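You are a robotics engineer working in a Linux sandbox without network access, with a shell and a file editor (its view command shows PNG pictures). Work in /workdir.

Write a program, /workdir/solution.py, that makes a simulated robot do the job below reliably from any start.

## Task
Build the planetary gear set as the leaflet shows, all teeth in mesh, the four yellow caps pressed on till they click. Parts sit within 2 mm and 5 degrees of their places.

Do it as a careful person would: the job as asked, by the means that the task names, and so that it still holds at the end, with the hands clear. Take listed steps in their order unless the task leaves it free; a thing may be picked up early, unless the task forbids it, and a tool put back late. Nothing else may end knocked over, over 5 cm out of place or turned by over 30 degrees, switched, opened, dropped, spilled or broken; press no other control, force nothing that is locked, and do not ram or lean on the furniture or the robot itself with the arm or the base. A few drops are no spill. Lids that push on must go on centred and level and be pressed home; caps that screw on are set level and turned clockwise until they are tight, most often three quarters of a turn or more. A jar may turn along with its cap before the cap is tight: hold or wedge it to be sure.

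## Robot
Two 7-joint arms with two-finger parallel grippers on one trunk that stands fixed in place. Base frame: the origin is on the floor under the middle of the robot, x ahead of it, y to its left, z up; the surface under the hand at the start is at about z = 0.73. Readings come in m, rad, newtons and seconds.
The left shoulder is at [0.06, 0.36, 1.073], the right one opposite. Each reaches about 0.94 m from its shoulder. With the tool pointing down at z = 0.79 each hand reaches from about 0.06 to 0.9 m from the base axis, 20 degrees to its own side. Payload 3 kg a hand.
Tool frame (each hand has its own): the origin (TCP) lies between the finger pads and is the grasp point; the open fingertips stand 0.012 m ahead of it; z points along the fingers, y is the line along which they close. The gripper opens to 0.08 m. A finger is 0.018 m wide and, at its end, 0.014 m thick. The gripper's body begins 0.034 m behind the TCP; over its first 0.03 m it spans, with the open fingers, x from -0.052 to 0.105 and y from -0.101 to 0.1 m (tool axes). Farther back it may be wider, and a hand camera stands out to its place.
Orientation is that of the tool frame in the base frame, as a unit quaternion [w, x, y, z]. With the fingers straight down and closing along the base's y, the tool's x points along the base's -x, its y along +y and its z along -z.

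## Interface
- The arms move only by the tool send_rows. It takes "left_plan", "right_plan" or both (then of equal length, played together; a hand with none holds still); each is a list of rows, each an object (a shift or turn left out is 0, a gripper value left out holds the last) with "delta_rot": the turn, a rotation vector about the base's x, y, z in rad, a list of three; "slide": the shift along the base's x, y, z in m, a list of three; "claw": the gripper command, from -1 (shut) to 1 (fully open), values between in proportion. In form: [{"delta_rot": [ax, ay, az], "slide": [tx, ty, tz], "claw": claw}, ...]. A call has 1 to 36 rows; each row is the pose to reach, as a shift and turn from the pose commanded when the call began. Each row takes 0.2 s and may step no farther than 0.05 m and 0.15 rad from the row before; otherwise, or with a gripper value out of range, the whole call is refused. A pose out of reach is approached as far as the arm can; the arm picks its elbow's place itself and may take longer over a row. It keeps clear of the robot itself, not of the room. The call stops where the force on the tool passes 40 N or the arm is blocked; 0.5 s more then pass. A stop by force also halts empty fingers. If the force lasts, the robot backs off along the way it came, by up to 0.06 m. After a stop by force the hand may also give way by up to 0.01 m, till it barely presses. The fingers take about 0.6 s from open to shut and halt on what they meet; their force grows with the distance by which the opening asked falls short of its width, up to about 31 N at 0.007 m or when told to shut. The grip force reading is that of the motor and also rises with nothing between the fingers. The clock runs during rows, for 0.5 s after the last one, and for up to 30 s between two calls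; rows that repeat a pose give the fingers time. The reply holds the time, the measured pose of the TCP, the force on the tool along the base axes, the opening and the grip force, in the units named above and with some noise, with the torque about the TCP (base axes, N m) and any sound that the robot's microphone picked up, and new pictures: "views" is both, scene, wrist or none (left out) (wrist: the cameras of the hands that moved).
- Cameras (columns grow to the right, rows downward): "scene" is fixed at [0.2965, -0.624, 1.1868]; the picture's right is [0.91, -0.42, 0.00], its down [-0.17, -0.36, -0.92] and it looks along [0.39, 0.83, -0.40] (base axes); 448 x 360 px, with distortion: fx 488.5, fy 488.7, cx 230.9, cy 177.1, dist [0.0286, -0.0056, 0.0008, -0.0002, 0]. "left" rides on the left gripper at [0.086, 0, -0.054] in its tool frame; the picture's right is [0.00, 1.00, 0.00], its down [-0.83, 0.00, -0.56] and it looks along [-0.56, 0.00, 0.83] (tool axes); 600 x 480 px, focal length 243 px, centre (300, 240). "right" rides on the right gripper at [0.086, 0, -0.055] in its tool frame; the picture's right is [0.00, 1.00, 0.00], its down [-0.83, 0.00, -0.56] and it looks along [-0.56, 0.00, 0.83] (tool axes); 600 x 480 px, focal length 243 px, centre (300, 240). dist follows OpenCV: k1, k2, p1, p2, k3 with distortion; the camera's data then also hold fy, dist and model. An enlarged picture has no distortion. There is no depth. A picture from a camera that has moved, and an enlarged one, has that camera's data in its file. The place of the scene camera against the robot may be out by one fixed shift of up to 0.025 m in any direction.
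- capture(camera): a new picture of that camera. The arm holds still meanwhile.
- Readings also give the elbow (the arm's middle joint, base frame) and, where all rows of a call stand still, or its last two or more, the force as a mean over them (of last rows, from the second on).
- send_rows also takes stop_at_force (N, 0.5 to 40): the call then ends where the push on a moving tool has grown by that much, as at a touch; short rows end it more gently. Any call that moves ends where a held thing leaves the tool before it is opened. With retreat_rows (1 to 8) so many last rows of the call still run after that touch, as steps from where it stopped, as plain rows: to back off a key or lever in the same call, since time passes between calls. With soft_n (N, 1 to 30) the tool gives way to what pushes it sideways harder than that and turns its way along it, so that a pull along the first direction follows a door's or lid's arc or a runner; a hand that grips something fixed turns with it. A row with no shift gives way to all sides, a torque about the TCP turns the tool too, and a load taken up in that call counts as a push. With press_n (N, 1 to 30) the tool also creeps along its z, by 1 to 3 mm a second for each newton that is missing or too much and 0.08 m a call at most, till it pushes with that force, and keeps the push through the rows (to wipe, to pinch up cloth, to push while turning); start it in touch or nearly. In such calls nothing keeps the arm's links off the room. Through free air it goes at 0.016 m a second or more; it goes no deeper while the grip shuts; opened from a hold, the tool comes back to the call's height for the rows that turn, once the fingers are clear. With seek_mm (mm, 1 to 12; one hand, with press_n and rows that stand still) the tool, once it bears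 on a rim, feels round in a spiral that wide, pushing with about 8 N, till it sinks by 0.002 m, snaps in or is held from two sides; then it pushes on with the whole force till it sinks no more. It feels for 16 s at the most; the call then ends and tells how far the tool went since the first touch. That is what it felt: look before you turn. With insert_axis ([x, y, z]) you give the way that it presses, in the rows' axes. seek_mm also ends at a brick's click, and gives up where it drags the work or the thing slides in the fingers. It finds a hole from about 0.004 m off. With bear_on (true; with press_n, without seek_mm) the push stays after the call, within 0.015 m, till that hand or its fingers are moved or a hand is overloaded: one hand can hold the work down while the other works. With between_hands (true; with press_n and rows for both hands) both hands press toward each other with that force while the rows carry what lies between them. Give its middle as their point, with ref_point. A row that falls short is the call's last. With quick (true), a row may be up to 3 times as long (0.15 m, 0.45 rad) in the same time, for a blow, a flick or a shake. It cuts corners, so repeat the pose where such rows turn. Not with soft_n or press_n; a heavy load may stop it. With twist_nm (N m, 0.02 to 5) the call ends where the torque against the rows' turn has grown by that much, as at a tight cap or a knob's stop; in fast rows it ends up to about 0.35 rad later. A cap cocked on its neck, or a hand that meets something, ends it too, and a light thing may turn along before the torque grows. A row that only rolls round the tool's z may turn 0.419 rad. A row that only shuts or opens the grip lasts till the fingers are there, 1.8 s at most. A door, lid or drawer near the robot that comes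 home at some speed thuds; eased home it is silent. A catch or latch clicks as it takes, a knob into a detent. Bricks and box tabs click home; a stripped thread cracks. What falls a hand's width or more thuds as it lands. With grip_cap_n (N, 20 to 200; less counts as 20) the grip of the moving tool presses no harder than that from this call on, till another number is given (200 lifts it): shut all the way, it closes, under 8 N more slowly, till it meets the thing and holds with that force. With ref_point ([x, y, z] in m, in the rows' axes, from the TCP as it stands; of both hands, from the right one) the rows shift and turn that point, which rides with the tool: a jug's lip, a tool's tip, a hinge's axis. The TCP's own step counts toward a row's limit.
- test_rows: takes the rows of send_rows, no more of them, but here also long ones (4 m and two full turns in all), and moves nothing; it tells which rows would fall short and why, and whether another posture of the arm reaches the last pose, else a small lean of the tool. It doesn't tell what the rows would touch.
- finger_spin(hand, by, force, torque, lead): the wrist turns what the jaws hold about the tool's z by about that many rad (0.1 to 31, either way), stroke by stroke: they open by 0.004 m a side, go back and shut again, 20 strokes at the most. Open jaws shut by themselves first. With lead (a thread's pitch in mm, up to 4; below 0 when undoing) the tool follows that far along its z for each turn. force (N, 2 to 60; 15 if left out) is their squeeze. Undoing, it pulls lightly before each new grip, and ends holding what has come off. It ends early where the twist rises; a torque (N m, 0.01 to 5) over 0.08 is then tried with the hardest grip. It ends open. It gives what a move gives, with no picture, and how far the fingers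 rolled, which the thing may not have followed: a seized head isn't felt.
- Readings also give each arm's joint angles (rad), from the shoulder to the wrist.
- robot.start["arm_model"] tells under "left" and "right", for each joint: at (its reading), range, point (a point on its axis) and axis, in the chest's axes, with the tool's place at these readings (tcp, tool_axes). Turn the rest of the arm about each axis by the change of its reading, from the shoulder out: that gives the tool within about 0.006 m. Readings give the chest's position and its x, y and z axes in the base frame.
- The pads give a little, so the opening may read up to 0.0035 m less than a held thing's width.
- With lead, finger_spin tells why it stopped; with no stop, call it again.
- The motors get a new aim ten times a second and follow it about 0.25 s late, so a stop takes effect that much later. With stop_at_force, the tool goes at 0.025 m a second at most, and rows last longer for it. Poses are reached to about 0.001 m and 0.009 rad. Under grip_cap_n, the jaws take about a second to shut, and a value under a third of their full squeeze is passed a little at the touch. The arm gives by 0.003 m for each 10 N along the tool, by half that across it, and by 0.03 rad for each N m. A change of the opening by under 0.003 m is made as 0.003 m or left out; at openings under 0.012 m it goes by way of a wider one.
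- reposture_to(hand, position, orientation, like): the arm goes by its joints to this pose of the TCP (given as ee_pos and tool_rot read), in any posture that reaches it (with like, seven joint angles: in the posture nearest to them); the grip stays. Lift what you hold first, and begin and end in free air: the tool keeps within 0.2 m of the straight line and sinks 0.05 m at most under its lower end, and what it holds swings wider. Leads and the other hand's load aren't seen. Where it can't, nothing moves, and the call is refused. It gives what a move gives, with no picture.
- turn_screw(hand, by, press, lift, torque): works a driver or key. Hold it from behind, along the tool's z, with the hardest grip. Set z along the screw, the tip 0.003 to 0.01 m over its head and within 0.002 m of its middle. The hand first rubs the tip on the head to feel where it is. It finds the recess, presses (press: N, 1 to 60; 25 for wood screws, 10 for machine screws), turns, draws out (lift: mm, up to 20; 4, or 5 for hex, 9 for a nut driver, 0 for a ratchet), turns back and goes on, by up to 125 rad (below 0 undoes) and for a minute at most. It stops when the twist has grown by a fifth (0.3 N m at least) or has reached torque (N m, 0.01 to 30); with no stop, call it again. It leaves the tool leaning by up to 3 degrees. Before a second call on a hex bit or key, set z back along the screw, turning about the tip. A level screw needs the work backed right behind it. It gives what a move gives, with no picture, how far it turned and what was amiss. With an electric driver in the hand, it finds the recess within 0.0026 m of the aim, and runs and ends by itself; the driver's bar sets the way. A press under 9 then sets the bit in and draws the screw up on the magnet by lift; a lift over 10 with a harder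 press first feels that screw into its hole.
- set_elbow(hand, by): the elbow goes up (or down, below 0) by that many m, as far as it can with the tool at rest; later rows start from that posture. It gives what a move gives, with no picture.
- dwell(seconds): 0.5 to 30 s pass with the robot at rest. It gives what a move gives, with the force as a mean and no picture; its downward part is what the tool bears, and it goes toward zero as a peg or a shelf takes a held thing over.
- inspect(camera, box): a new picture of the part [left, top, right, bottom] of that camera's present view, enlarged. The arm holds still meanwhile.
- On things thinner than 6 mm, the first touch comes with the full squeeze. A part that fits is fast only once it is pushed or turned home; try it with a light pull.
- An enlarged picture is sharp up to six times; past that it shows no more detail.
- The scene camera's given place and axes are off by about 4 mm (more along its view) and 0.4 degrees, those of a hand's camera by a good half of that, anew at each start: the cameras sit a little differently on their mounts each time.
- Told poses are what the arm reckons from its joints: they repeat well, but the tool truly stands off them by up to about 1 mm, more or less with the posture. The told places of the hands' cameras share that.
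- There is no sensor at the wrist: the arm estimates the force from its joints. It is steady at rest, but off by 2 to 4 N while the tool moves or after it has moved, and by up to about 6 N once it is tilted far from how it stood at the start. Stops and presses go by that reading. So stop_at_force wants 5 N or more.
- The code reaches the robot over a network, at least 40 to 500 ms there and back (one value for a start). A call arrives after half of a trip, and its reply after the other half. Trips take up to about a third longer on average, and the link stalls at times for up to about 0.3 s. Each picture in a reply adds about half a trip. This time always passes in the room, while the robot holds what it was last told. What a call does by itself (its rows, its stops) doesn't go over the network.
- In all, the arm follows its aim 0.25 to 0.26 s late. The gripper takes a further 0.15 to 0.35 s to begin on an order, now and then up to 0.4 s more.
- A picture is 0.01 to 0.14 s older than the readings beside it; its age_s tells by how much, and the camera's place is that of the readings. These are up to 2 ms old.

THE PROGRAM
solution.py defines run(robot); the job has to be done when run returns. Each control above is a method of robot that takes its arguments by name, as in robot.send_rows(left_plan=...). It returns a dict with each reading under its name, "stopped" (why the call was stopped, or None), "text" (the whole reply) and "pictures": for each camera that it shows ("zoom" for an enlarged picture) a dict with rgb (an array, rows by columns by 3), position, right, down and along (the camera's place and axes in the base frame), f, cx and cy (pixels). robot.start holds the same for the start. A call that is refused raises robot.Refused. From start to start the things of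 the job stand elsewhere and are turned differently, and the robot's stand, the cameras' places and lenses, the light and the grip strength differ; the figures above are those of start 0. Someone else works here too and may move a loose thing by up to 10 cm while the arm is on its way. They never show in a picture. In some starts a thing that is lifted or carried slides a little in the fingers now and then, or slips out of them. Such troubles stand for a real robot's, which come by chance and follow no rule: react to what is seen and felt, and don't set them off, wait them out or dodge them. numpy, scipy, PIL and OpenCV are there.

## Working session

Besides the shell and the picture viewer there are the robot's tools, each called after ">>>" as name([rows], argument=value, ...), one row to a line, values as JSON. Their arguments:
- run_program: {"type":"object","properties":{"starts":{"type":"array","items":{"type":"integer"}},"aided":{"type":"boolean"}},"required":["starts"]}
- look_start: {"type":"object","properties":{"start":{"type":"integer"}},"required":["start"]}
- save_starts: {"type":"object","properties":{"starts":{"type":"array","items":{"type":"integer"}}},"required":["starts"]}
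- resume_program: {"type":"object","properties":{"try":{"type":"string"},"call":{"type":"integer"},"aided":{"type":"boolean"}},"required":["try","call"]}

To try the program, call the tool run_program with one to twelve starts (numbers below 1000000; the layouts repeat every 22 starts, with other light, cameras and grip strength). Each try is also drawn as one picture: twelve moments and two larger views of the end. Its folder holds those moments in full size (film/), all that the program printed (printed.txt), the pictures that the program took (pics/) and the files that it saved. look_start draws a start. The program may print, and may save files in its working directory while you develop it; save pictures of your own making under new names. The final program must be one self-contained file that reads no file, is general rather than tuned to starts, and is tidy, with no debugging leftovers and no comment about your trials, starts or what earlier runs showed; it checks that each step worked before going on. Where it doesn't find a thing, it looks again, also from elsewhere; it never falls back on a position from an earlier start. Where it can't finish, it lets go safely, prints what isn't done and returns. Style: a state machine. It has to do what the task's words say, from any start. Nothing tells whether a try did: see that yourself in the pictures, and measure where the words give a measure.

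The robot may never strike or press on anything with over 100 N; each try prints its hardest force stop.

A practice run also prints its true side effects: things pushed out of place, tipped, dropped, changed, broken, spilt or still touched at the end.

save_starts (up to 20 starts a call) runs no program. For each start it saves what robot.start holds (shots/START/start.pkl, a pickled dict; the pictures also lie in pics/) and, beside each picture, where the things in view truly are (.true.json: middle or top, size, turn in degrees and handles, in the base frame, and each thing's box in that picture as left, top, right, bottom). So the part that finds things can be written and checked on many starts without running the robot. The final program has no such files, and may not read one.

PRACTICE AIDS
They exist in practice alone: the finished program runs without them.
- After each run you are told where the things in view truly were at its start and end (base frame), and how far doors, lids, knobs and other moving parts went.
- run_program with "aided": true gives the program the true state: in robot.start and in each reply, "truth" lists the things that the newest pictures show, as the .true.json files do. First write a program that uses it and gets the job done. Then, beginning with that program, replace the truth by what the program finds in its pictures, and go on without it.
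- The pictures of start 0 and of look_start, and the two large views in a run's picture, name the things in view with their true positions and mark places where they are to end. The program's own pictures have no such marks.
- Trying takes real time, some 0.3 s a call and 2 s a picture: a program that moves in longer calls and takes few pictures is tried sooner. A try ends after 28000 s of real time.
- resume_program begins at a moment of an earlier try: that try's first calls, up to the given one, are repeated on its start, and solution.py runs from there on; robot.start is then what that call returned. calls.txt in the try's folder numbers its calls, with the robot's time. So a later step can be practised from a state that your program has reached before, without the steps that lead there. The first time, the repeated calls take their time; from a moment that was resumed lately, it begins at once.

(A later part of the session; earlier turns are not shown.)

```bash
cd /workdir; cat src/40_chart.py src/50_hand.py
```

```text
# ---------------------------------------------------------------- the bench seen from above

COLOURS = {   # log(red / green) and log(blue / green), less those of the table top, and their spreads
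    'table': (0.0, 0.0, 0.04, 0.05), 'wood': (0.33, -0.26, 0.05, 0.08), 'brass': (0.42, -0.75, 0.08, 0.18),
    'yellow': (0.32, -1.3, 0.08, 0.3), 'copper': (0.65, -0.48, 0.15, 0.2), 'red': (1.15, -0.1, 0.25, 0.15),
    'grey': (0.15, 0.06, 0.06, 0.1), 'blue': (-0.3, 0.4, 0.2, 0.15), 'other': (0.0, 0.0, 3.0, 3.0)}
LABEL = {name: index for index, name in enumerate(('unseen', *COLOURS, 'known'))}
CORNER, CELLS = np.array([0.1, -0.8]), (1050, 1750)   # all maps have rows along x and 1 mm cells


def cell_of(points):
    index = np.rint((points[..., :2] - CORNER) / MM).astype(np.int32)
    return np.clip(index[..., 0], 0, CELLS[0] - 1), np.clip(index[..., 1], 0, CELLS[1] - 1)


def place_of(row, column, z):
    return np.array([*(CORNER + np.array([row, column]) * MM), z])


def disc(radius):
    return cv2.getStructuringElement(cv2.MORPH_ELLIPSE, (2 * round(radius / MM) + 1,) * 2)


def opened(mask, width):
    """The mask without all that is narrower than the width."""
    kernel = np.ones((round(width / MM) // 2 * 2 + 1,) * 2, np.uint8)
    return cv2.morphologyEx(mask.astype(np.uint8), cv2.MORPH_OPEN, kernel) > 0


def outlines(mask):
    return cv2.findContours(mask.astype(np.uint8), cv2.RETR_EXTERNAL, cv2.CHAIN_APPROX_SIMPLE)[0]


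def chroma(rgb):
    light = np.log(cv2.GaussianBlur(rgb.astype(np.float32), (0, 0), 0.8) + 6)
    return light[..., ::2] - light[..., 1:2]


def table_chroma(views):
    """The greenest of the colours that fill much of the pictures: what this camera makes of the table top."""
    pixels = np.concatenate([chroma(view.rgb)[::6, ::6].reshape(-1, 2) for view in views])
    modes = []
    for centre in pixels[::len(pixels) // 60]:
        for _ in range(4):
            near = np.abs(pixels - centre).max(axis=1) < 0.05
            centre = pixels[near].mean(axis=0)
        modes.append((near.mean(), centre))
    most = max(share for share, _ in modes)
    return min((centre for share, centre in modes if share > 0.3 * most), key=lambda centre: centre[0])


def colour_labels(view, known=()):
    """The colour of each pixel, with the known parts blotted out."""
    model = np.array(list(COLOURS.values()), np.float32)
    if view.labels is None:
        apart = ((chroma(view.rgb) - view.table_chroma)[..., None, :] - model[:, :2]) / model[:, 2:]
        view.labels = 1 + np.argmin((apart ** 2).sum(axis=-1) + 2 * np.log(model[:, 2:].prod(axis=1)), axis=-1)
    labels = view.labels.astype(np.uint8)
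    for part in known:
        if view.camera.local(part.middle)[2] > 2 * part.kind.size:
            hull = cv2.convexHull(view.project(part.pose(part.kind.outline)).astype(np.int32))
            cv2.fillConvexPoly(labels, hull, LABEL['known'])
            cv2.polylines(labels, [hull], True, LABEL['known'], 2 + round(5 * MM * view.scale(part.middle)))
    return labels


def from_above(view, image, z):
    """An image of the view's size, laid out on the map as if all of it lay at the height z."""
    K = np.array([[view.f, 0, view.centre[0]], [0, view.f, view.centre[1]], [0, 0, 1]])
    plane = np.column_stack([[0, MM, 0], [MM, 0, 0], place_of(0, 0, z) - view.camera.p])
    return cv2.warpPerspective(image, K @ view.camera.R.T @ plane, CELLS[::-1],
                               flags=cv2.INTER_NEAREST | cv2.WARP_INVERSE_MAP)


def chart(views, z, known=()):
    """The map of colours, each cell taken from the view that looks at it most closely and steeply."""
    labels, best = np.zeros(CELLS, np.uint8), np.zeros(CELLS, np.float32)
    for view in views:
        height, width = view.rgb.shape[:2]
        steepness = -view.rays(np.dstack(np.meshgrid(np.arange(width), np.arange(height))))[..., 2]
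        worth = from_above(view, (view.f * steepness ** 3 / (view.camera.p[2] - z)).astype(np.float32), z)
        better = worth > best
        best[better] = worth[better]
        labels[better] = from_above(view, colour_labels(view, known), z)[better]
    return labels


def carrier_guesses(views):
    """Rough poses of the carrier from the blue patches of its base's size, the nearest first."""
    blue = opened(chart(views, TABLE + 12 * MM) == LABEL['blue'], 7 * MM).astype(np.uint8)
    poses = []
    for outline in outlines(cv2.morphologyEx(blue, cv2.MORPH_CLOSE, disc(15 * MM))):
        (column, row), sides, angle = cv2.minAreaRect(outline)
        if 60 < min(sides) and 110 < max(sides) < 220:
            poses.append(Pose(place_of(row, column, TABLE), turn(UP * -rad(angle))))
    return sorted(poses, key=lambda pose: pose.p[0])


def coloured_spots(view, kind, known, region):
    """Places in the region that have the colour and about the size of the kind, each with a score up to 1."""
    z = TABLE + 6 * MM + kind.height / 2
    labels = from_above(view, colour_labels(view, known), z)
    column, row, width, height = cv2.boundingRect(labels)
    window = np.s_[row:row + height, column:column + width]
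    mask = ((labels == LABEL[kind.colour]) & region)[window].astype(np.float32)
    radius = 0.7 * kind.radius if kind is PLATE else kind.radius
    r = np.hypot(*np.meshgrid(*[span(-radius - 12 * MM, radius + 12 * MM, MM)] * 2))
    body = (r < radius) & (r > (radius - 8 * MM if kind is RING else 0))
    rim = (r > radius + 5 * MM) & (r < radius + 12 * MM)
    score = cv2.filter2D(mask, -1, (body / body.sum() - rim / rim.sum()).astype(np.float32),
                         borderType=cv2.BORDER_CONSTANT)
    whole = cv2.erode((labels > 0).astype(np.uint8), np.ones((31, 31), np.uint8))[window] > 0
    peaks = whole & (score > 0.3) & (score == cv2.dilate(score, np.ones((21, 21), np.uint8)))
    return [(float(score[i, j]), place_of(row + i, column + j, z)) for i, j in np.argwhere(peaks)]


class Relief:
    """A map of heights that tells how far things stay clear and what is hidden."""

    def __init__(self, heights):
        self.heights = cv2.morphologyEx(heights, cv2.MORPH_CLOSE, np.ones((3, 3), np.uint8))
        self.widened = {0: self.heights}

    def over(self, points, margin=0):
        """Height of the points over all that lies within the margin of them; below 0, edges don't count."""
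        if margin not in self.widened:
            self.widened[margin] = (cv2.dilate if margin > 0 else cv2.erode)(self.heights, disc(abs(margin)))
        return points[..., 2] - self.widened[margin][cell_of(points)]

    def clearance(self, p, R, points, margin):
        """For each of many placements (origins p, axes R) of some points, the least height over the relief."""
        least = [self.over(p[i:i + 400, None] + points @ R[i:i + 400].transpose(0, 2, 1), margin).min(axis=1)
                 for i in range(0, len(p), 400)]
        return np.concatenate(least + [np.zeros(0)])

    def hides(self, points, view):
        ray = points + unit(view.camera.p - points) * span(2 * MM, 70 * MM, 2 * MM)[:, None, None]
        return (self.over(ray) < -1.5 * MM).any(axis=0)


class Bench:
    """All that is known of the bench: what is fixed on it, the carrier with its parts, and the loose parts."""

    LEAFLET_SLOPE = 2.0
    CABLE_HEIGHT = 12 * MM

    def __init__(self):
        self.ground = np.full(CELLS, TABLE, np.float32)   # table, boards, leaflet and walls
        self.top = np.ones(CELLS, bool)                   # where the table top is
        self.bare = np.zeros(CELLS, bool)                 # where it was seen with nothing on it
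        self.clutter = np.zeros(CELLS, bool)              # cables and whatever else is no known part
        self.carrier = None
        self.seats = []                                   # (kind, pin) of the parts that are in place
        self.loose = []
        self.posts = []                                   # where the thrust ring's stand is
        self.mesh = 0j                                    # its angle is the phase of the gears' teeth

    def seat(self, kind, pin, phase=None):
        """The pose of a part that is in place; a gear is turned so that it meshes with the others."""
        phase = np.angle(self.mesh) if phase is None else phase
        angle = 0.0 if pin is None else pin * np.pi / 2
        spin = {SUN: phase / 16, PLANET: angle - (np.pi + phase) / 14, RING: -phase / 44}.get(kind, 0.0)
        return self.carrier.pose @ Pose((pin is not None) * 30 * MM * heading(angle) + UP * kind.seat, turn(UP * spin))

    def note_teeth(self, view, hidden):
        """Adds what a picture shows of the seated gears' teeth to what is known of their phase."""
        phases = np.arange(16) * np.pi / 8
        reach = max(1.5, 0.3 * MM * view.scale(self.carrier.middle))
        for kind, pin in self.seats:
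            if kind in (SUN, PLANET):
                scores = [evidence([Matches(view, kind.shape, self.seat(kind, pin, phase), reach, hidden)])
                          for phase in phases]
                self.mesh += np.clip(max(scores) - np.median(scores) - 2, 0, 8) * np.exp(1j * phases[np.argmax(scores)])

    def parts(self):
        return [self.carrier] * bool(self.carrier) + [Part(kind, self.seat(kind, pin)) for kind, pin in self.seats] + self.loose

    def next_seat(self):
        """The kind of part that the leaflet wants next, and its pin (None for the middle)."""
        pins = sorted(range(4), key=lambda pin: -self.seat(BUSH, pin).p[0])
        steps = [(kind, pin) for kind in LEAFLET_ORDER for pin in (pins if kind.count > 1 else [None])]
        return next((step for step in steps if step not in self.seats), (None, None))

    def missing(self):
        """The kinds of which not all parts are known, the largest first."""
        kinds = [part.kind for part in self.parts()]
        return sorted((kind for kind in LEAFLET_ORDER if kinds.count(kind) < kind.count), key=lambda kind: -kind.size)

    def add_loose(self, part):
        self.loose.append(part)
        if part.kind is THRUST and not self.posts and part.pose.p[2] > self.ground[cell_of(part.pose.p)] + 4 * MM:
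            grid = lattice(span(-11, 11, 1), span(-11, 11, 1), [0]) * MM
            r = np.linalg.norm(grid, axis=1)
            self.posts = [part.pose.p + grid[r < 11 * MM], part.pose.p + grid[r < 5 * MM] + UP * THRUST.height]

    def map_fixtures(self, views):
        """Finds the boards, and takes all that is bulky and ends the table top for the slanted leaflet or a wall."""
        boards = np.zeros(CELLS, np.uint8)
        for outline in outlines(opened(chart(views, BOARD, self.parts()) == LABEL['wood'], 15 * MM)):
            if cv2.contourArea(outline) > 130 ** 2:
                cv2.fillConvexPoly(boards, np.rint(cv2.boxPoints(cv2.minAreaRect(outline))).astype(np.int32), 1)
        labels = chart(views, TABLE, self.parts())
        bare = cv2.medianBlur((labels == LABEL['table']).astype(np.uint8), 5) > 0
        bulky = opened(~(bare | (labels == LABEL['known']) | (boards > 0)), 50 * MM)
        _, regions = cv2.connectedComponents((~bulky).astype(np.uint8))
        top = opened(regions == regions[cell_of(self.carrier.pose.p)], 50 * MM)
        behind = np.cumsum(~top & (np.cumsum(top, axis=0) > 0), axis=0) > 0
        rise = behind * (8 * MM + self.LEAFLET_SLOPE * MM * np.cumsum(behind, axis=0))
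        self.top = top & ~behind
        self.bare = self.top & bare
        self.ground = (TABLE + np.where(top.any(axis=0), rise, 2.0)).astype(np.float32)
        self.ground[self.top & (boards > 0)] = BOARD

    def map_clutter(self, views):
        labels = chart(views, TABLE + 4 * MM, self.parts())
        strange = opened(~np.isin(labels, [LABEL[name] for name in ('table', 'wood', 'known')]), 5 * MM)
        self.clutter = np.where(labels > 0, strange, self.clutter) & self.top

    def spots(self, views, kind):
        """Places where an unknown part of the kind may lie, the likeliest first."""
        region = cv2.erode(self.top.astype(np.uint8), np.ones((11, 11), np.uint8)) > 0
        known = self.parts() if kind.colour == 'grey' else self.parts()[1:]
        found = sorted((spot for view in views for spot in coloured_spots(view, kind, known, region)),
                       key=lambda spot: -spot[0])
        points = []
        for _, point in found:
            if all(np.linalg.norm(point - other) > max(kind.radius, 14 * MM) for other in points):
                points.append(point)
        return points

    def relief(self, *without, clutter=True):
        heights = self.ground.copy()
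        if clutter:
            heights[self.clutter] += self.CABLE_HEIGHT
        points = [part.pose(part.kind.surface) for part in self.parts() if part not in without] + self.posts
        points = np.concatenate(points + [np.zeros((1, 3))]).astype(np.float32)
        np.maximum.at(heights, cell_of(points), points[:, 2])
        return Relief(heights)

    def free_spot(self):
        """A bare place in front of the carrier, where either hand can put a part down."""
        bare = self.bare & ~self.clutter & (self.relief().heights < TABLE + MM)
        room = cv2.distanceTransform(bare.astype(np.uint8), cv2.DIST_L2, 5)[::5, ::5] * MM
        places = CORNER + np.dstack(np.indices(room.shape)) * 5 * MM
        away = np.linalg.norm(places - [0.45, self.carrier.pose.p[1] / 2], axis=2)
        return np.append(places.reshape(-1, 2)[np.argmax(np.minimum(room, 0.1) - 0.2 * away)], TABLE)


# ---------------------------------------------------------------- the hand, and where it can be

def block_points(x, y, z, step):
    """Points on the faces of a block that is given by its extents in mm."""
    points = lattice(span(*x, step), span(*y, step), span(*z, step))
    return points[((points == points.min(axis=0)) | (points == points.max(axis=0))).any(axis=1)] * MM


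FINGER = np.vstack([block_points((-9, 9), (0, 14), (0, 12), 6), block_points((-9, 9), (2, 20), (-14, -7), 7),
                    block_points((-10, 10), (10, 26), (-28, -21), 8)])
BODY = np.vstack([block_points((-18, 18), (-101, 101), (-34, -34), 9),
                  block_points((-23, 23), (-101, 101), (-100, -60), 25),
                  block_points((-52, -29), (-27, 27), (-81, -45), 12),
                  lattice([74, 93], [-14, 0, 14], [-62]) * MM, lattice([88, 93], [-14, 0, 14], [-49]) * MM,
                  lattice([105], [-14, 0, 14], [-67]) * MM, lattice([40, 55], [0], [-78]) * MM,
                  block_points((-45, 45), (-88, 45), (-150, -108), 45),
                  block_points((-60, 60), (-60, 60), (-260, -190), 70)])
WIDE_OPEN = 0.08
WRIST = 0.207   # how far the wrist is behind the TCP
SHOULDERS = {'left': np.array([0.06, 0.36, 1.073]), 'right': np.array([0.06, -0.36, 1.073])}
YAW_MIDDLE = {'left': rad(-45), 'right': rad(45)}   # the middle of the wrist's range, from the arm's direction


def finger_points(gap):
    finger = FINGER + [0, gap / 2, 0]
    return np.vstack([finger, finger * [1, -1, 1]])


def tool_axes(yaw, pitch=0.0):
    """The tool turned about the vertical and leaning so that, for a pitch over 0, its camera comes down."""
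    return turn(np.multiply.outer(yaw, UP)) @ turn(np.multiply.outer(pitch, [0, -1, 0])) @ DOWN


def lean_and_yaw(R):
    """Splits tool axes into a lean from the vertical (a rotation vector) and a turn about it."""
    z = R[..., 2]
    lean = unit(np.cross(-UP, z)) * np.arccos(np.clip(-z[..., 2:], -1, 1))
    x = np.einsum('...ji,...j->...i', turn(lean), R[..., 0])
    return lean, np.arctan2(-x[..., 1], -x[..., 0])


def bearing_of(side, p):
    return np.arctan2(p[..., 1] - SHOULDERS[side][1], p[..., 0] - SHOULDERS[side][0])


def wrist_turn(side, p, R):
    """How far the tool is turned from the arm's direction, counted the way that the wrist can go."""
    return wrap(lean_and_yaw(R)[1] - bearing_of(side, p) - YAW_MIDDLE[side]) + YAW_MIDDLE[side]


def posture_cost(side, p, R):
    """How awkward tool poses are for the arm: infinite where they are out of reach."""
    z = R[..., 2]
    arm = p - WRIST * z - SHOULDERS[side]
    level = arm - z * np.sum(arm * z, axis=-1, keepdims=True)
    slack = 0.719 - np.linalg.norm(arm - 0.088 * unit(level), axis=-1)
    twist = wrist_turn(side, p, R)
    inward = np.maximum(-np.sum(z[..., :2] * unit(arm[..., :2]), axis=-1), 0)
    across = np.maximum(-p[..., 1] * np.sign(SHOULDERS[side][1]) - 0.05, 0)
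    cost = (0.6 * np.clip(1 - slack / 0.03, 0, 2) ** 2 + 0.4 * (twist / rad(120)) ** 2 + 0.5 * inward ** 2
            + np.minimum((across / 0.12) ** 2, 1.5))
    return np.where((slack > 3 * MM) & (np.abs(twist - YAW_MIDDLE[side]) < rad(150)), cost, np.inf)


def fingers_hide(points, view):
    """Which of the points lie behind the fingers or the hand's body."""
    points, eye, gap = view.tool.local(points), view.tool.local(view.camera.p), view.gap
    x, y, z = np.moveaxis(points + (eye - points) * span(0.01, 0.9, 0.015)[:, None, None], -1, 0)
    flare = np.clip(-z - 5 * MM, 0, 12 * MM)
    finger = (np.abs(y) > gap / 2 + 0.8 * flare + 0.3 * MM) & (np.abs(y) < gap / 2 + 16 * MM + flare)
    return (finger & (np.abs(x) < 10 * MM) & (z < 12.5 * MM) | (np.abs(x) < 20 * MM) & (z < -33 * MM)).any(axis=0)




def hidden_by(*things):
    """A test for the points that the hand, or any of these reliefs and parts, hides in a view."""
    return lambda points, view: np.any([fingers_hide(points, view)] + [thing.hides(points, view) for thing in things], 0)
```

```bash
cd /workdir; cat src/55_plan.py src/60_arm.py
```

```text
# ---------------------------------------------------------------- planning how to take and set down a part

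LEANS = rad(np.arange(-50, 31, 5))   # pitches of the tool at which it can work on the table


def remaining_tilt(kind, held, leans):
    """The tilt that a held part has when the tool is pitched by each of the leans."""
    upward = -np.sin(leans) * held.axis[0] - np.cos(leans) * held.axis[2]
    return np.arccos(np.clip(np.abs(upward) if kind.two_sided else upward, -1, 1))


def tilt_cost(tilt):
    """What remains to be done for a part that is let go at this tilt: it tips upright, lies down or stays."""
    return np.interp(deg(tilt), [0, 15, 28, 45, 75, 90, 105, 120, 135, 180], [0, 0.2, 1, 4, 4, 4, 4.4, 5.5, 8, 8])


class Hold:
    """One way to hold a part: its pose in the tool's frame, its width there, and the widest that the fingers pass."""

    def __init__(self, kind, pose, width, widest, cost):
        self.pose, self.width, self.widest, self.cost = pose, width, widest, cost
        self.pitch = np.arccos(np.clip(-pose.axis[2], -1, 1))   # of the tool, when the part is upright
        self.parking_cost = 3.5 + tilt_cost(remaining_tilt(kind, pose, LEANS)).min()


def holds_by_band(kind, band):
    length = band.high - band.low
    pad = lattice(span(-10.5, 10.5, 3), [0], span(-10, 13.5, 3)) * MM
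    for pitch, across, depth in lattice(np.arange(-175, 181, 5), [-6, -3, 0, 3, 6], np.arange(2, 13, 1.5)):
        R = turn([0, rad(pitch), 0]) @ DOWN
        pose = Pose([across * MM, band.offset, depth * MM] - R[:, 2] * (band.low + band.high) / 2, R)
        x, _, z = pose(np.outer(np.linspace(band.low, band.high, 21), UP)).T
        contact = length * np.mean((np.abs(x) < 8 * MM) & (z > -5 * MM) & (z < 11.5 * MM))
        x, _, z = pose.local(pad).T
        on_wider_piece = band.half < 0.9 * kind.radius and ((z > 0) & (z < band.low) & (np.abs(x) < kind.radius)).any()
        if contact > min(0.6 * length, 4.5 * MM) and not on_wider_piece and rad(abs(pitch) - 55) < kind.max_tilt:
            widest = kind.radius if abs(pitch) > 35 and kind.max_tilt > np.pi / 2 else band.half
            cost = band.cost + 2 * max(0, 1 - contact / min(length, 11 * MM)) + 0.4 * (across / 6) ** 2
            yield Hold(kind, pose, 2 * band.half, 2 * widest, cost)


def holds_by_ends(kind):
    for sign, across, depth in lattice([-1, 1], [-8, -4, 0, 4, 8], [4, 6, 8, 10, 12]):
        pose = kind.with_middle(np.array([across, 0, depth]) * MM, turn([sign * np.pi / 2, 0, 0]))
        yield Hold(kind, pose, kind.height, kind.height, 0.5 + (across / 8) ** 2 + (max(depth - 5, 0) / 6) ** 2)


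@functools.lru_cache(maxsize=None)
def holds_of(kind):
    holds = [hold for band in kind.bands for hold in holds_by_band(kind, band)]
    return holds + (list(holds_by_ends(kind)) if kind.max_tilt >= np.pi / 2 else [])


def opening(width, play):
    return max(width + 2 * play, 12.5 * MM)


def tools_around(target, spins, held):
    """Tool poses (origins, axes) that put a held part at the target, for each spin about the part's axis."""
    R = target.R @ turn(np.outer(spins, UP)) @ held.R.T
    return target.p - R @ held.p, R


def way_in(R):
    """The direction, as nearly upward as may be, from which open fingers come without touching the part."""
    closing = R[..., 1]
    return unit(UP - closing * closing[..., 2:])


def crowding(relief, p, R, gap, approach=()):
    """How far hand poses must rise to be clear of the relief, and a cost for how close they come to it."""
    fingers = finger_points(gap)
    rise = np.maximum(0.8 * MM - relief.clearance(p, R, fingers, 1 * MM),
                      1.5 * MM - relief.clearance(p, R, BODY, 4 * MM)).clip(0)
    cost = np.full(len(p), np.inf)
    near = rise < 7 * MM
    p, R = p[near] + np.outer(rise[near], UP), R[near]
    close = relief.clearance(p, R, fingers, 2 * MM)
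    cost[near] = (0.3 * (close < 2 * MM) + 0.5 * (close < 0) + 0.3 * (relief.clearance(p, R, fingers, 5 * MM) < 0)
                  + 0.5 * (relief.clearance(p, R, BODY, 12 * MM) < 0))
    for back in approach:
        cost[near] += np.where(relief.clearance(p + back * way_in(R), R, fingers, 1 * MM) < 0.8 * MM, np.inf, 0)
    return rise, cost


@dataclasses.dataclass
class Option:
    """A pose for one hand, with its opening and what it costs."""
    cost: float
    side: str
    tool: Pose
    gap: float = WIDE_OPEN
    rise: float = 0.0       # how far above the pose the hand has to let go
    hold: Hold = None
    spin: float = 0.0
    direct: bool = False    # whether a grasp leads straight on to the part's seat


def ranked(cost, side, p, R, gap=WIDE_OPEN, rise=None):
    return [Option(cost[i], side, Pose(p[i], R[i]), gap, 0.0 if rise is None else rise[i])
            for i in np.argsort(cost) if np.isfinite(cost[i])]


def grasp_options(side, part, relief):
    """All the ways in which this hand can take the part where it lies."""
    kind, target = part.kind, part.pose
    if kind is PLATE:
        spins = rad(np.arange(0, 360, 15))
    else:
        level = np.cross(UP, target.axis) if np.sin(target.tilt) > 0.035 else np.cross(UP, target.p - SHOULDERS[side])
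        spins = rad(np.arange(0, 360, 10)) + np.arctan2(-level @ target.R[:, 0], level @ target.R[:, 1])
    holds, found = [], []
    for hold in holds_of(kind):
        p, R = tools_around(target, spins, hold.pose)
        fits = (R[:, 2, 0] > -np.sin(rad(36))) & (R[:, 2, 2] < -np.cos(rad(53))) & (np.abs(R[:, 2, 1]) < 0.4)
        holds += [hold] * fits.sum()
        found.append((spins[fits], p[fits], R[fits]))
    spin, p, R = (np.concatenate(column) for column in zip(*found))
    cost = posture_cost(side, p, R) + [hold.cost for hold in holds] + 8 * R[:, 2, 1] ** 2 + 0.6 * R[:, 2, 0] ** 2
    options = []
    for play, extra in ((3.5 * MM, 0), (2 * MM, 0.6)):
        gaps = np.array([opening(hold.widest, play) for hold in holds])
        for gap in np.unique(gaps):
            index = np.flatnonzero((gaps == gap) & np.isfinite(cost))
            index = index[relief.clearance(p[index], R[index], finger_points(gap)[::7], 1 * MM) > 0]
            rise, crowded = crowding(relief, p[index], R[index], gap, (6 * MM, 15 * MM))
            clear = (rise == 0) & np.isfinite(crowded)
            options += [Option(cost[i] + extra + c, side, Pose(p[i], R[i]), gap, hold=holds[i], spin=spin[i])
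                        for i, c in zip(index[clear], crowded[clear])]
    return options


def seating_options(side, kind, held, width, seat, relief):
    """All the ways in which this hand can put the held part on its seat, the best first."""
    pitch = np.arccos(np.clip(-held.axis[2], -1, 1))
    if pitch > rad(27):
        return []
    spins = rad(np.arange(0, 360, 7.5)) - np.arctan2(held.R[1, 0], held.R[1, 1])
    p, R = tools_around(seat, np.arange(4) * np.pi / 2 if kind is PLATE else spins, held)
    gap = opening(width, 2.5 * MM)
    rise, crowded = crowding(relief, p, R, gap)
    cost = posture_cost(side, p, R) + crowded + 0.15 * rise / MM + (pitch / rad(13)) ** 2
    return ranked(np.where((rise > 0) & (kind is CAP), np.inf, cost), side, p, R, gap, rise)


def parking_options(side, kind, held, widest, spot, relief):
    """All the ways in which this hand can put the held part down at the spot, the best first."""
    fine = span(LEANS[0], LEANS[-1], rad(1))
    leans = np.unique([*LEANS, fine[np.argmin(remaining_tilt(kind, held, fine))]])
    lean, yaw = lattice(leans, rad(np.arange(0, 360, 15))).T
    R = tool_axes(yaw, lean)
    p = spot - R @ kind.middle(held)
    p[:, 2] = spot[2] - (held(kind.outline) @ R[:, 2].T).min(axis=0)
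    gap = opening(widest, 4.5 * MM)
    rise, crowded = crowding(relief, p, R, gap)
    cost = (posture_cost(side, p, R) + crowded + 0.4 * rise / MM + 0.3 * lean ** 2
            + tilt_cost(remaining_tilt(kind, held, lean)))
    return ranked(cost, side, p, R, gap, rise)


def plans_for(part, seat, relief):
    """Grasps of the part, the best first. Each leads on to the seat, or else to the table for a better grasp."""
    plans = []
    for side in SHOULDERS:
        seating_cost = {}
        for grasp in grasp_options(side, part, relief):
            hold, spin = grasp.hold, round(grasp.spin % (np.pi / 2), 3) if part.kind is PLATE else 0.0
            if (hold, spin) not in seating_cost:
                seatings = seating_options(side, part.kind, hold.pose @ Pose(R=turn(UP * -spin)), hold.width, seat, relief)
                seating_cost[hold, spin] = seatings[0].cost if seatings else np.inf
            grasp.direct = seating_cost[hold, spin] < hold.parking_cost
            grasp.cost += min(seating_cost[hold, spin], hold.parking_cost)
            plans.append(grasp)
    return sorted(plans, key=lambda plan: plan.cost)


def view_options(arm, point, distance, relief, yaws=None, pitches=(-15, 0, 15, 30), angles=(12, 25, 38), avoid=()):
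    """Poses from which the hand's camera sees the point steeply, from about the distance and not as in `avoid`."""
    if yaws is None:
        yaws = bearing_of(arm.side, point) + rad(np.arange(-120, 121, 30))
    yaw, pitch, angle, factor = lattice(yaws, rad(pitches), rad(angles), [1, 1.2, 1.45, 1.75, 2.1]).T
    R = tool_axes(yaw, pitch)
    ray = R[:, :, 2] * np.cos(angle)[:, None] - R[:, :, 0] * np.sin(angle)[:, None]
    p = point - ray * (distance * factor)[:, None] - R @ arm.mount.p
    cost = (posture_cost(arm.side, p, R) + ((pitch + angle) / rad(40)) ** 2 + 3 * np.log(factor) + pitch ** 2
            + 0.1 * np.abs(wrap(yaw - lean_and_yaw(arm.pose.R)[1])))
    for earlier in avoid:
        cost += 3 * np.exp(-np.sum((ray - unit(point - earlier)) ** 2, axis=1) / 0.15)
    cost[relief.clearance(p, R, arm.hand_points(WIDE_OPEN), 10 * MM) < 15 * MM] = np.inf
    return ranked(cost, arm.side, p, R)


# ---------------------------------------------------------------- one arm with its camera

class Trouble(Exception):
    """A move did not go as planned."""


def camera_pose(picture):
    u, _, vt = np.linalg.svd(np.array([picture['right'], picture['down'], picture['along']]).T)
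    return Pose(picture['position'], u @ vt)


class Arm:
    FREE_ROWS = 300   # rows of the picture that the fingers never reach

    def __init__(self, robot, side):
        self.robot, self.side = robot, side
        self.read(robot.start)
        picture = robot.start['pictures'][side]
        self.f, self.size = picture['f'], np.array(picture['rgb'].shape[1::-1])
        self.mount = self.pose.inv() @ camera_pose(picture)
        self.correction = Pose()      # the camera's true place in its told frame
        self.table_chroma = None
        self.load = None              # points of a held part, in the tool's frame
        self.clicked = False          # set when a move is heard to snap something home
        self.rest = Pose([0.38, SHOULDERS[side][1], 1.03], DOWN)

    def read(self, reply):
        w, x, y, z = reply[self.side + '_tool_rot']
        self.pose = Pose(reply[self.side + '_ee_pos'], Rotation.from_quat([x, y, z, w]).as_matrix())
        self.gap = reply[self.side + '_finger_gap']
        self.elbow = np.array(reply[self.side + '_elbow'])

    def elbow_swing(self):
        """How far the elbow stands outward of the upright plane through shoulder and wrist."""
        shoulder = SHOULDERS[self.side]
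        outward = unit(np.cross(UP, self.pose.p - WRIST * self.pose.axis - shoulder)) * np.sign(shoulder[1])
        return (self.elbow - shoulder) @ outward

    def mind_elbow(self):
        """Raises an elbow that has drifted sideways, where it could meet a wall or a shelf."""
        if abs(self.elbow_swing()) > 0.07:
            self.read(self.robot.set_elbow(hand=self.side, by=0.1))
            log('   elbow raised, now %.0f' % (self.elbow_swing() * 1e3))  #dev

    def hand_points(self, gap):
        return np.vstack([finger_points(gap), BODY] + ([] if self.load is None else [self.load]))

    def rows(self, poses, gap=None):
        rows = [{'slide': (pose.p - self.pose.p).tolist(), 'delta_rot': rotvec(pose.R @ self.pose.R.T).tolist()}
                for pose in poses]
        claw = {} if gap is None else {'claw': float(np.clip(2 * gap / WIDE_OPEN - 1, -1, 1))}
        return {self.side + '_plan': [{**row, **claw} for row in rows]}

    def move(self, *poses, pace=0.03, gap=None, **options):
        """Goes straight from pose to pose, `pace` metres to a row. Returns the last reply."""
        poses = list(poses)
        while poses:
            steps, last = [], self.pose
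            while poses and len(steps) < 36 and np.linalg.norm(rotvec(last.R @ self.pose.R.T)) < 2.5:
                shift, spin = poses[0].p - last.p, rotvec(poses[0].R @ last.R.T)
                count = np.ceil(max(np.linalg.norm(shift) / pace, np.linalg.norm(spin) / min(0.14, 12 * pace)))
                last = poses.pop(0) if count <= 1 else Pose(last.p + shift / count, turn(spin / count) @ last.R)
                steps.append(last)
            reply = self.robot.send_rows(**self.rows(steps, gap), **options)
            self.read(reply)
            self.clicked |= 'snap' in reply['text']
            log_move(self, steps[-1], reply, options)  #dev
            if reply['stopped'] or np.linalg.norm(self.pose.p - steps[-1].p) > 0.03:
                break
        return reply

    def set_gap(self, gap):
        self.move(self.pose, gap=gap)

    def rise(self, by, direction=UP):
        self.move(self.pose.shifted(by * direction), pace=0.01)

    def route(self, goal, relief):
        """Poses that lead up, across just clear of the relief and down to the goal; None if there is no way."""
        ends = (self.pose, goal)
        leans = np.array([lean_and_yaw(end.R)[0] for end in ends])
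        yaws = [wrist_turn(self.side, end.p, end.R) + bearing_of(self.side, end.p) for end in ends]
        turning = abs(yaws[1] - yaws[0]) + np.linalg.norm(leans[1] - leans[0])
        count = 1 + int(max(np.linalg.norm(goal.p - self.pose.p) / 0.035, turning / 0.12))
        share = np.linspace(0, 1, 4 * count + 1)
        p = self.pose.p + np.outer(share, goal.p - self.pose.p)
        R = turn(leans[0] + np.outer(share, leans[1] - leans[0])) @ tool_axes(yaws[0] + share * (yaws[1] - yaws[0]))
        lack = 12 * MM - relief.clearance(p, R, self.hand_points(self.gap), 8 * MM)
        level = np.max(p[:, 2] + lack, where=lack > 0, initial=0)
        if level > 1.1:
            return None
        p[:, 2] = np.maximum(p[:, 2], level)
        poses = [Pose(*place) for place in zip(p[::4], R[::4])]
        up = poses[:1] * 2 if level > self.pose.p[2] else []
        down = poses[-1:] + [goal] if level > goal.p[2] else []
        return up + poses[1:] + down

    def can_follow(self, poses):
        poses = poses[::-(1 + len(poses) // 36)][::-1]
        text = self.robot.test_rows(**self.rows(poses))['text']
        if 'short' in text: log('   test', text[:200])  #dev
        return 'short' not in text

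    def follow(self, poses, gap=None):
        """Travels through free air, and raises Trouble if something is in the way."""
        self.mind_elbow()
        reply = self.move(*poses, pace=0.04, gap=gap)
        if not reply['stopped'] and np.linalg.norm(self.pose.p - poses[-1].p) > 3 * MM:
            reply = self.move(poses[-1])
        if reply['stopped']:
            raise Trouble(reply['stopped'])

    def picture(self, left, top, height):
        box = [int(left), int(top), int(left + height * 5 // 4), int(top + height)]
        picture = self.robot.inspect(camera=self.side, box=box)['pictures']['zoom']
        view = View(picture['rgb'], picture['f'], (picture['cx'] - 0.5, picture['cy'] - 0.5), camera_pose(picture),
                    self.correction, self.table_chroma)
        self.pose = view.told @ self.mount.inv()
        view.tool, view.gap = self.pose, self.gap
        log_view(self, view)  #dev
        return view

    def look(self, point, radius):
        """An enlarged picture of all within the radius of the point."""
        seen = (self.pose @ self.mount @ self.correction).local(point)
        half = np.clip(self.f * radius * np.linalg.norm(seen) / seen[2] ** 2, 40, self.size[1] / 2) // 4 * 4
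        corner = self.size / 2 + self.f * seen[:2] / seen[2] - [1.25 * half, half]
        return self.picture(*np.clip(corner, 0, self.size - [2.5 * half, 2 * half]), 2 * half)

    def look_wide(self, full=False):
        """A picture of what lies in front of the fingers: enlarged, or at the camera's full width."""
        if not full:
            return self.picture((self.size[0] - 1.25 * self.FREE_ROWS) / 2, 0, self.FREE_ROWS)
        view = self.picture(0, 0, self.size[1])
        view.rgb = view.rgb[:self.FREE_ROWS]
        return view
```

```bash
cd /workdir; sed -n 1,290p src/70_job.py
```

```text
# ---------------------------------------------------------------- the job

FAIR_FIT, GOOD_FIT, SURE_FIT = 0.4, 0.45, 0.6


class GiveUp(Exception):
    """The job cannot be finished."""


def lies_on(part, relief):
    """Whether a part can be where it seems to be: not sunk into anything, nor far over it."""
    return -4 * MM < relief.over(part.pose(part.kind.surface), -4 * MM).min() < 35 * MM


def resting(part, view, relief):
    """A slender part's distance is poorly seen: slides it along the line of sight onto what it rests on."""
    if part.kind.height < part.kind.radius:
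        return part
    ray = unit(part.middle - view.camera.p)
    hover = relief.over(part.pose(part.kind.surface), -4 * MM).min()
    excess = hover - np.clip(hover, -0.6 * MM, 0.6 * MM)
    return Part(part.kind, part.pose.shifted(ray * excess / max(-ray[2], 0.4))) if abs(hover) < 7 * MM else part


class Job:
    """A state machine: each state is a method that returns the next one."""

    TRIES_PER_SEAT = 12

    def __init__(self, robot):
        self.arms = {side: Arm(robot, side) for side in SHOULDERS}
        self.arm = self.arms['left']   # the one at work; the other one rests
        self.bench = Bench()
        self.kind = self.pin = None    # the seat that is being filled
        self.part = self.grasp = None  # the part for it, and how it is taken
        self.held = None               # its pose in the tool's frame while it is held
        self.seating = None            # how it is to be put on its seat
        self.last_seen = None
        self.tries = self.doubts = 0

    def run(self, state):
        while state:
            log_state(self, state)  #dev
            try:
                state = state()
            except Trouble as trouble:
                print('Trouble:', trouble)
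                state = self.recover

    def count_try(self):
        self.tries += 1
        if self.tries > self.TRIES_PER_SEAT:
            raise GiveUp('the %s could not be put in its place' % self.kind.name)

    # ---- moving and looking

    def use(self, side):
        if self.arm.side != side:
            self.go_to_rest()
            self.arm = self.arms[side]

    def go_to_rest(self):
        if np.linalg.norm(self.arm.pose.p - self.arm.rest.p) > 0.01:
            self.arm.follow(self.arm.route(self.arm.rest, self.bench.relief()) or [self.arm.rest])

    def go_to_first(self, options, relief, ahead=lambda option: [option.tool]):
        """Of some options, goes to the first pose of the first one whose poses the arm can all reach."""
        refused = []
        for option in options:
            if any(other.side == option.side and np.trace(other.tool.R.T @ option.tool.R) > 2.85 for other in refused):
                continue
            self.use(option.side)
            first, *rest = ahead(option)
            route = self.arm.route(first, relief)
            if route and self.arm.can_follow(route + rest):
                self.arm.follow(route)
                return option
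            refused.append(option)
            if len(refused) > 15:
                break
        return None

    def go_and_face(self, point, distance, side=None, **wishes):
        """Takes a camera to where it sees the point well. Tells whether there is such a place."""
        relief = self.bench.relief()
        options = []
        for arm in [self.arms[side]] if side else self.arms.values():
            options += view_options(arm, point, distance, relief, **wishes)[:60]
        options.sort(key=lambda option: option.cost + 0.5 * (option.side != self.arm.side))
        return self.go_to_first(options, relief) is not None

    def wide_views(self, points):
        return [self.arm.look_wide() for point in points
                if self.go_and_face(point, 0.27, yaws=rad([-30, 0, 30]), pitches=(-10, 0, 10, 20), angles=(20,))]

    def tiles(self, rows):
        """Points on the table whose wide views cover these rows of it, from left to right."""
        columns = CORNER[1] + MM * np.flatnonzero(self.bench.top[cell_of(self.bench.carrier.pose.p)[0]])
        return [np.array([x, y, TABLE]) for k, y in enumerate(span(columns[-1] - 0.2, columns[0] + 0.2, 0.23))
                for x in rows[::1 if k % 2 else -1]]

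    def examine(self, point, kinds, slack=14 * MM, heights=(0,)):
        """The part of one of these kinds that lies near the point, or None. A doubtful one is seen from two sides."""
        size, views, doubtful = max(kind.size for kind in kinds), [], None
        relief = self.bench.relief(clutter=False)
        hidden = hidden_by(relief)
        for _ in range(3):
            side = self.arm.side if views else None
            if not self.go_and_face(point, 0.15 + size / 2, side, avoid=[view.camera.p for view in views]):
                break
            view = self.arm.look(point, size + slack + 3 * MM)
            views.append(view)
            if doubtful:
                pose, matches = refine(views[-2:], doubtful.kind, doubtful.pose, 1.5 * MM, hidden)
                log_fit(view, doubtful.kind, pose, matches[1:], 'second look, first q %.2f' % quality(matches[:1]))  #dev
                if min(quality([m]) for m in matches) > FAIR_FIT and lies_on(Part(doubtful.kind, pose), relief):
                    return Part(doubtful.kind, pose)
            fits = [(kind, *search_part(view, kind, point + UP * height, slack + size / 8, hidden))
                    for kind in kinds for height in heights]
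            log('   examine', point * 1e3, [(k.name, round(quality(m), 2), round(evidence(m))) for k, _, m in fits])  #dev
            kind, pose, matches = max(fits, key=lambda fit: quality(fit[2]))
            part = resting(Part(kind, pose), view, relief)
            log_fit(view, kind, pose, matches, 'examine hover %.1f' % (relief.over(part.pose(kind.surface), -4 * MM).min() * 1e3))  #dev
            if quality(matches) > SURE_FIT and lies_on(part, relief):
                return part
            doubtful = part if quality(matches) > FAIR_FIT and lies_on(part, relief) else None
            if not doubtful and (quality(matches) < 0.33 or len(views) > 1):
                break
        return None

    def take_stock(self, views):
        """Looks closely at every spot in the views that may be a part that is still missing."""
        bench, tried = self.bench, []
        for kind in bench.missing():
            for point in bench.spots(views, kind)[:kind.count + 8]:
                alike = [other for other in bench.missing() if other.colour == kind.colour
                         and other.size < 2 * kind.size and kind.size < 2 * other.size]
                taken = [part.middle for part in bench.loose if part.kind is not RING] + tried
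                if kind in alike and all(np.linalg.norm((point - other)[:2]) > 13 * MM for other in taken):
                    part = self.examine(point, alike)
                    if part and all(np.linalg.norm(part.middle - other.middle) > 6 * MM for other in bench.parts()):
                        bench.add_loose(part)
                    tried.append(point)
            if kind.colour != 'grey' or kind is RING:
                tried = []

    def find_carrier(self, views):
        """Finds the carrier in wide views and fits it in a close one."""
        bench = self.bench
        for guess in carrier_guesses(views):
            former = bench.carrier.pose.yaw
            bench.carrier.pose = guess.turned(UP * (former + wrap(guess.yaw - former, np.pi / 2) - guess.yaw), guess.p)
            if self.go_and_face(bench.carrier.middle, 0.2, self.arm.side):
                view = self.arm.look(bench.carrier.middle, 0.1)
                hidden = hidden_by(bench.relief(bench.carrier, clutter=False))
                pose = bench.carrier.pose
                fits = [refine([view], CARRIER, pose.turned(UP * angle, pose.p), 7 * MM, hidden, level=True)
                        for angle in (0, np.pi / 2)]
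                bench.carrier.pose, matches = max(fits, key=lambda fit: evidence(fit[1]))
                log_fit(view, CARRIER, bench.carrier.pose, matches, 'find carrier')  #dev
                if quality(matches) > 0.3:
                    return
        raise GiveUp('the carrier was not found')

    def calibrate(self):
        """Finds the true place of the working hand's camera from views of the carrier."""
        arm, carrier = self.arm, self.bench.carrier
        ahead = 0.6 * bearing_of(arm.side, carrier.pose.p)
        views = []
        for round_of_views in (((-52, 0), (0, -15), (52, 0)), ((25, 15), (-25, 15))):
            for yaw, pitch in round_of_views:
                yaws = ahead + rad([yaw - 10, yaw, yaw + 10])
                if self.go_and_face(carrier.middle, 0.17, arm.side, yaws=yaws, pitches=(pitch, pitch + 10)):
                    views.append(arm.look(carrier.middle, 0.075))
            if len(views) > 1:
                start = Pose([*carrier.pose.p[:2], TABLE], carrier.pose.R)
                pose, correction, support = fit_carrier_and_mount(views, start, Pose())
                log('   calibrated', arm.side, pose.p * 1e3, deg(pose.yaw), correction.p * 1e3, deg(rotvec(correction.R)), support)  #dev
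                if support > 0.35:
                    carrier.pose, arm.correction = pose, correction
                    return
        raise GiveUp('the %s camera could not be calibrated' % arm.side)

    def fit_held(self, view):
        """Updates the held part's pose in the hand from a picture. Tells whether it was seen there."""
        kind, expected = self.kind, self.arm.pose @ self.held
        hidden = hidden_by()
        pose, matches = refine([view], kind, expected, 1.5 * MM, hidden)
        if kind.period and kind is not PLATE:
            pose, matches = refine([view], kind, best_phase([view], kind, pose, hidden), 0.5 * MM, hidden)
        if quality(matches) < GOOD_FIT:
            other = search_part(view, kind, kind.middle(expected), 10 * MM, hidden)
            pose, matches = max((pose, matches), other, key=lambda fit: evidence(fit[1]))
        if kind.two_sided and pose.axis @ expected.axis < 0:
            pose = kind.end_for_end(pose)
        log_fit(view, kind, pose, matches, 'held moved %s %.1f' % (expected.local(pose.p) * 1e3, deg(np.arccos(min(1, pose.axis @ expected.axis)))))  #dev
        if quality(matches) < 0.35:
            return False
        self.hold_at(self.arm.pose.inv() @ pose)
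        return True

    def hold_at(self, held):
        self.held = held
        self.arm.load = None if held is None else held(self.kind.outline[::1 + len(self.kind.outline) // 80])

    def check_grip(self):
        if self.arm.gap < self.grasp.hold.width - 3.6 * MM + 2 * MM * (self.kind is RING):
            raise Trouble('the %s has left the fingers' % self.kind.name)

    def let_go(self, gap):
        self.last_seen = self.kind.middle(self.arm.pose @ self.held)
        self.arm.set_gap(gap)
        self.hold_at(None)

    def height_over_seat(self, view, kind, pin):
        """How far above its seat the picture shows the part; None if it is not on its pin."""
        seat = self.bench.seat(kind, pin)
        hidden = hidden_by(self.bench.relief(self.bench.carrier, clutter=False), self.bench.carrier)
        fits = []
        for height in span(0, kind.entry - kind.seat, 2.5 * MM):
            pose = seat.shifted(UP * height)
            if kind.period and kind is not PLATE:
                pose = best_phase([view], kind, pose, hidden)
            fits.append(refine([view], kind, pose, 1.2 * MM, hidden, every=2))
        pose, matches = max(fits, key=lambda fit: evidence(fit[1]))
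        ray = unit(kind.middle(pose) - view.camera.p)
        on_axis = pose.shifted(ray * ((seat.p - pose.p)[:2] @ ray[:2]) / (ray[:2] @ ray[:2]))
        log_fit(view, kind, pose, matches, 'seat off %s height %.2f' % ((pose.p - seat.p) * 1e3, (on_axis.p[2] - seat.p[2]) * 1e3))  #dev
        if quality(matches) < 0.3 or np.linalg.norm((pose.p - seat.p)[:2]) > 3 * MM:
            return None
        return max(on_axis.p[2] - seat.p[2], np.sin(pose.tilt) * kind.radius - MM)

    def fit_carrier(self, view, *parts):
        """Updates the carrier's pose and its gears' phase. Tells whether it was seen about where it should be."""
        carrier = self.bench.carrier
        hidden = hidden_by(self.bench.relief(carrier, clutter=False), *parts)
        pose, matches = refine([view], CARRIER, carrier.pose, 1.5 * MM, hidden, level=True)
        log_fit(view, CARRIER, pose, matches, 'carrier moved %s %.2f' % ((pose.p - carrier.pose.p) * 1e3, deg(pose.yaw - carrier.pose.yaw)))  #dev
        if quality(matches) < 0.3:
            return False
        carrier.pose = pose
        if self.kind in (PLANET, RING):
            self.bench.note_teeth(view, hidden)
            log('   mesh %.0f (%.0f)' % (deg(np.angle(self.bench.mesh)), abs(self.bench.mesh)))  #dev
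        return True

    def overview(self):
        """Wide views of the table from high up, from more places if the carrier is not in the first ones."""
        views = {arm: [] for arm in self.arms.values()}
        for arm in views:
            arm.follow([arm.rest], gap=WIDE_OPEN)
        for stations in (((0.38, 0.36, -15), (0.55, 0.27, 15)), ((0.6, 0.1, 5), (0.5, 0.1, -5))):
            for arm, own in views.items():
                for x, y, pitch in stations:
                    arm.follow([Pose([x, np.copysign(y, arm.rest.p[1]), arm.rest.p[2]], tool_axes(0, rad(pitch)))])
                    own.append(arm.look_wide(full=True))
                arm.follow([arm.rest])
                arm.table_chroma = table_chroma(own)
                for view in own:
                    view.table_chroma = arm.table_chroma
            if carrier_guesses(sum(views.values(), [])):
                return views
        raise GiveUp('the carrier was not found')

    # ---- the states

    def look_around(self):
        """Finds the carrier, calibrates both cameras on it, and maps the bench and its parts."""
        bench, overview = self.bench, self.overview()
        views = sum(overview.values(), [])
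        bench.carrier = Part(CARRIER, carrier_guesses(views)[0])
        bench.map_fixtures(views)
        self.use('right')
        self.find_carrier(views)
        for side in ('right', 'left'):
            self.use(side)
            self.calibrate()
            for view in overview[self.arm]:
                view.camera = view.told @ self.arm.correction
        survey = self.wide_views(self.tiles([0.6, 0.82]))
        bench.map_fixtures(views + survey)
        self.take_stock(survey)
        bench.map_fixtures(views + survey)
        bench.map_clutter(survey)
        log_bench(bench)  #dev
        return self.choose

    def choose(self):
        """Picks the part for the next seat and a way to take it, and brings the open hand over it."""
        bench = self.bench
```

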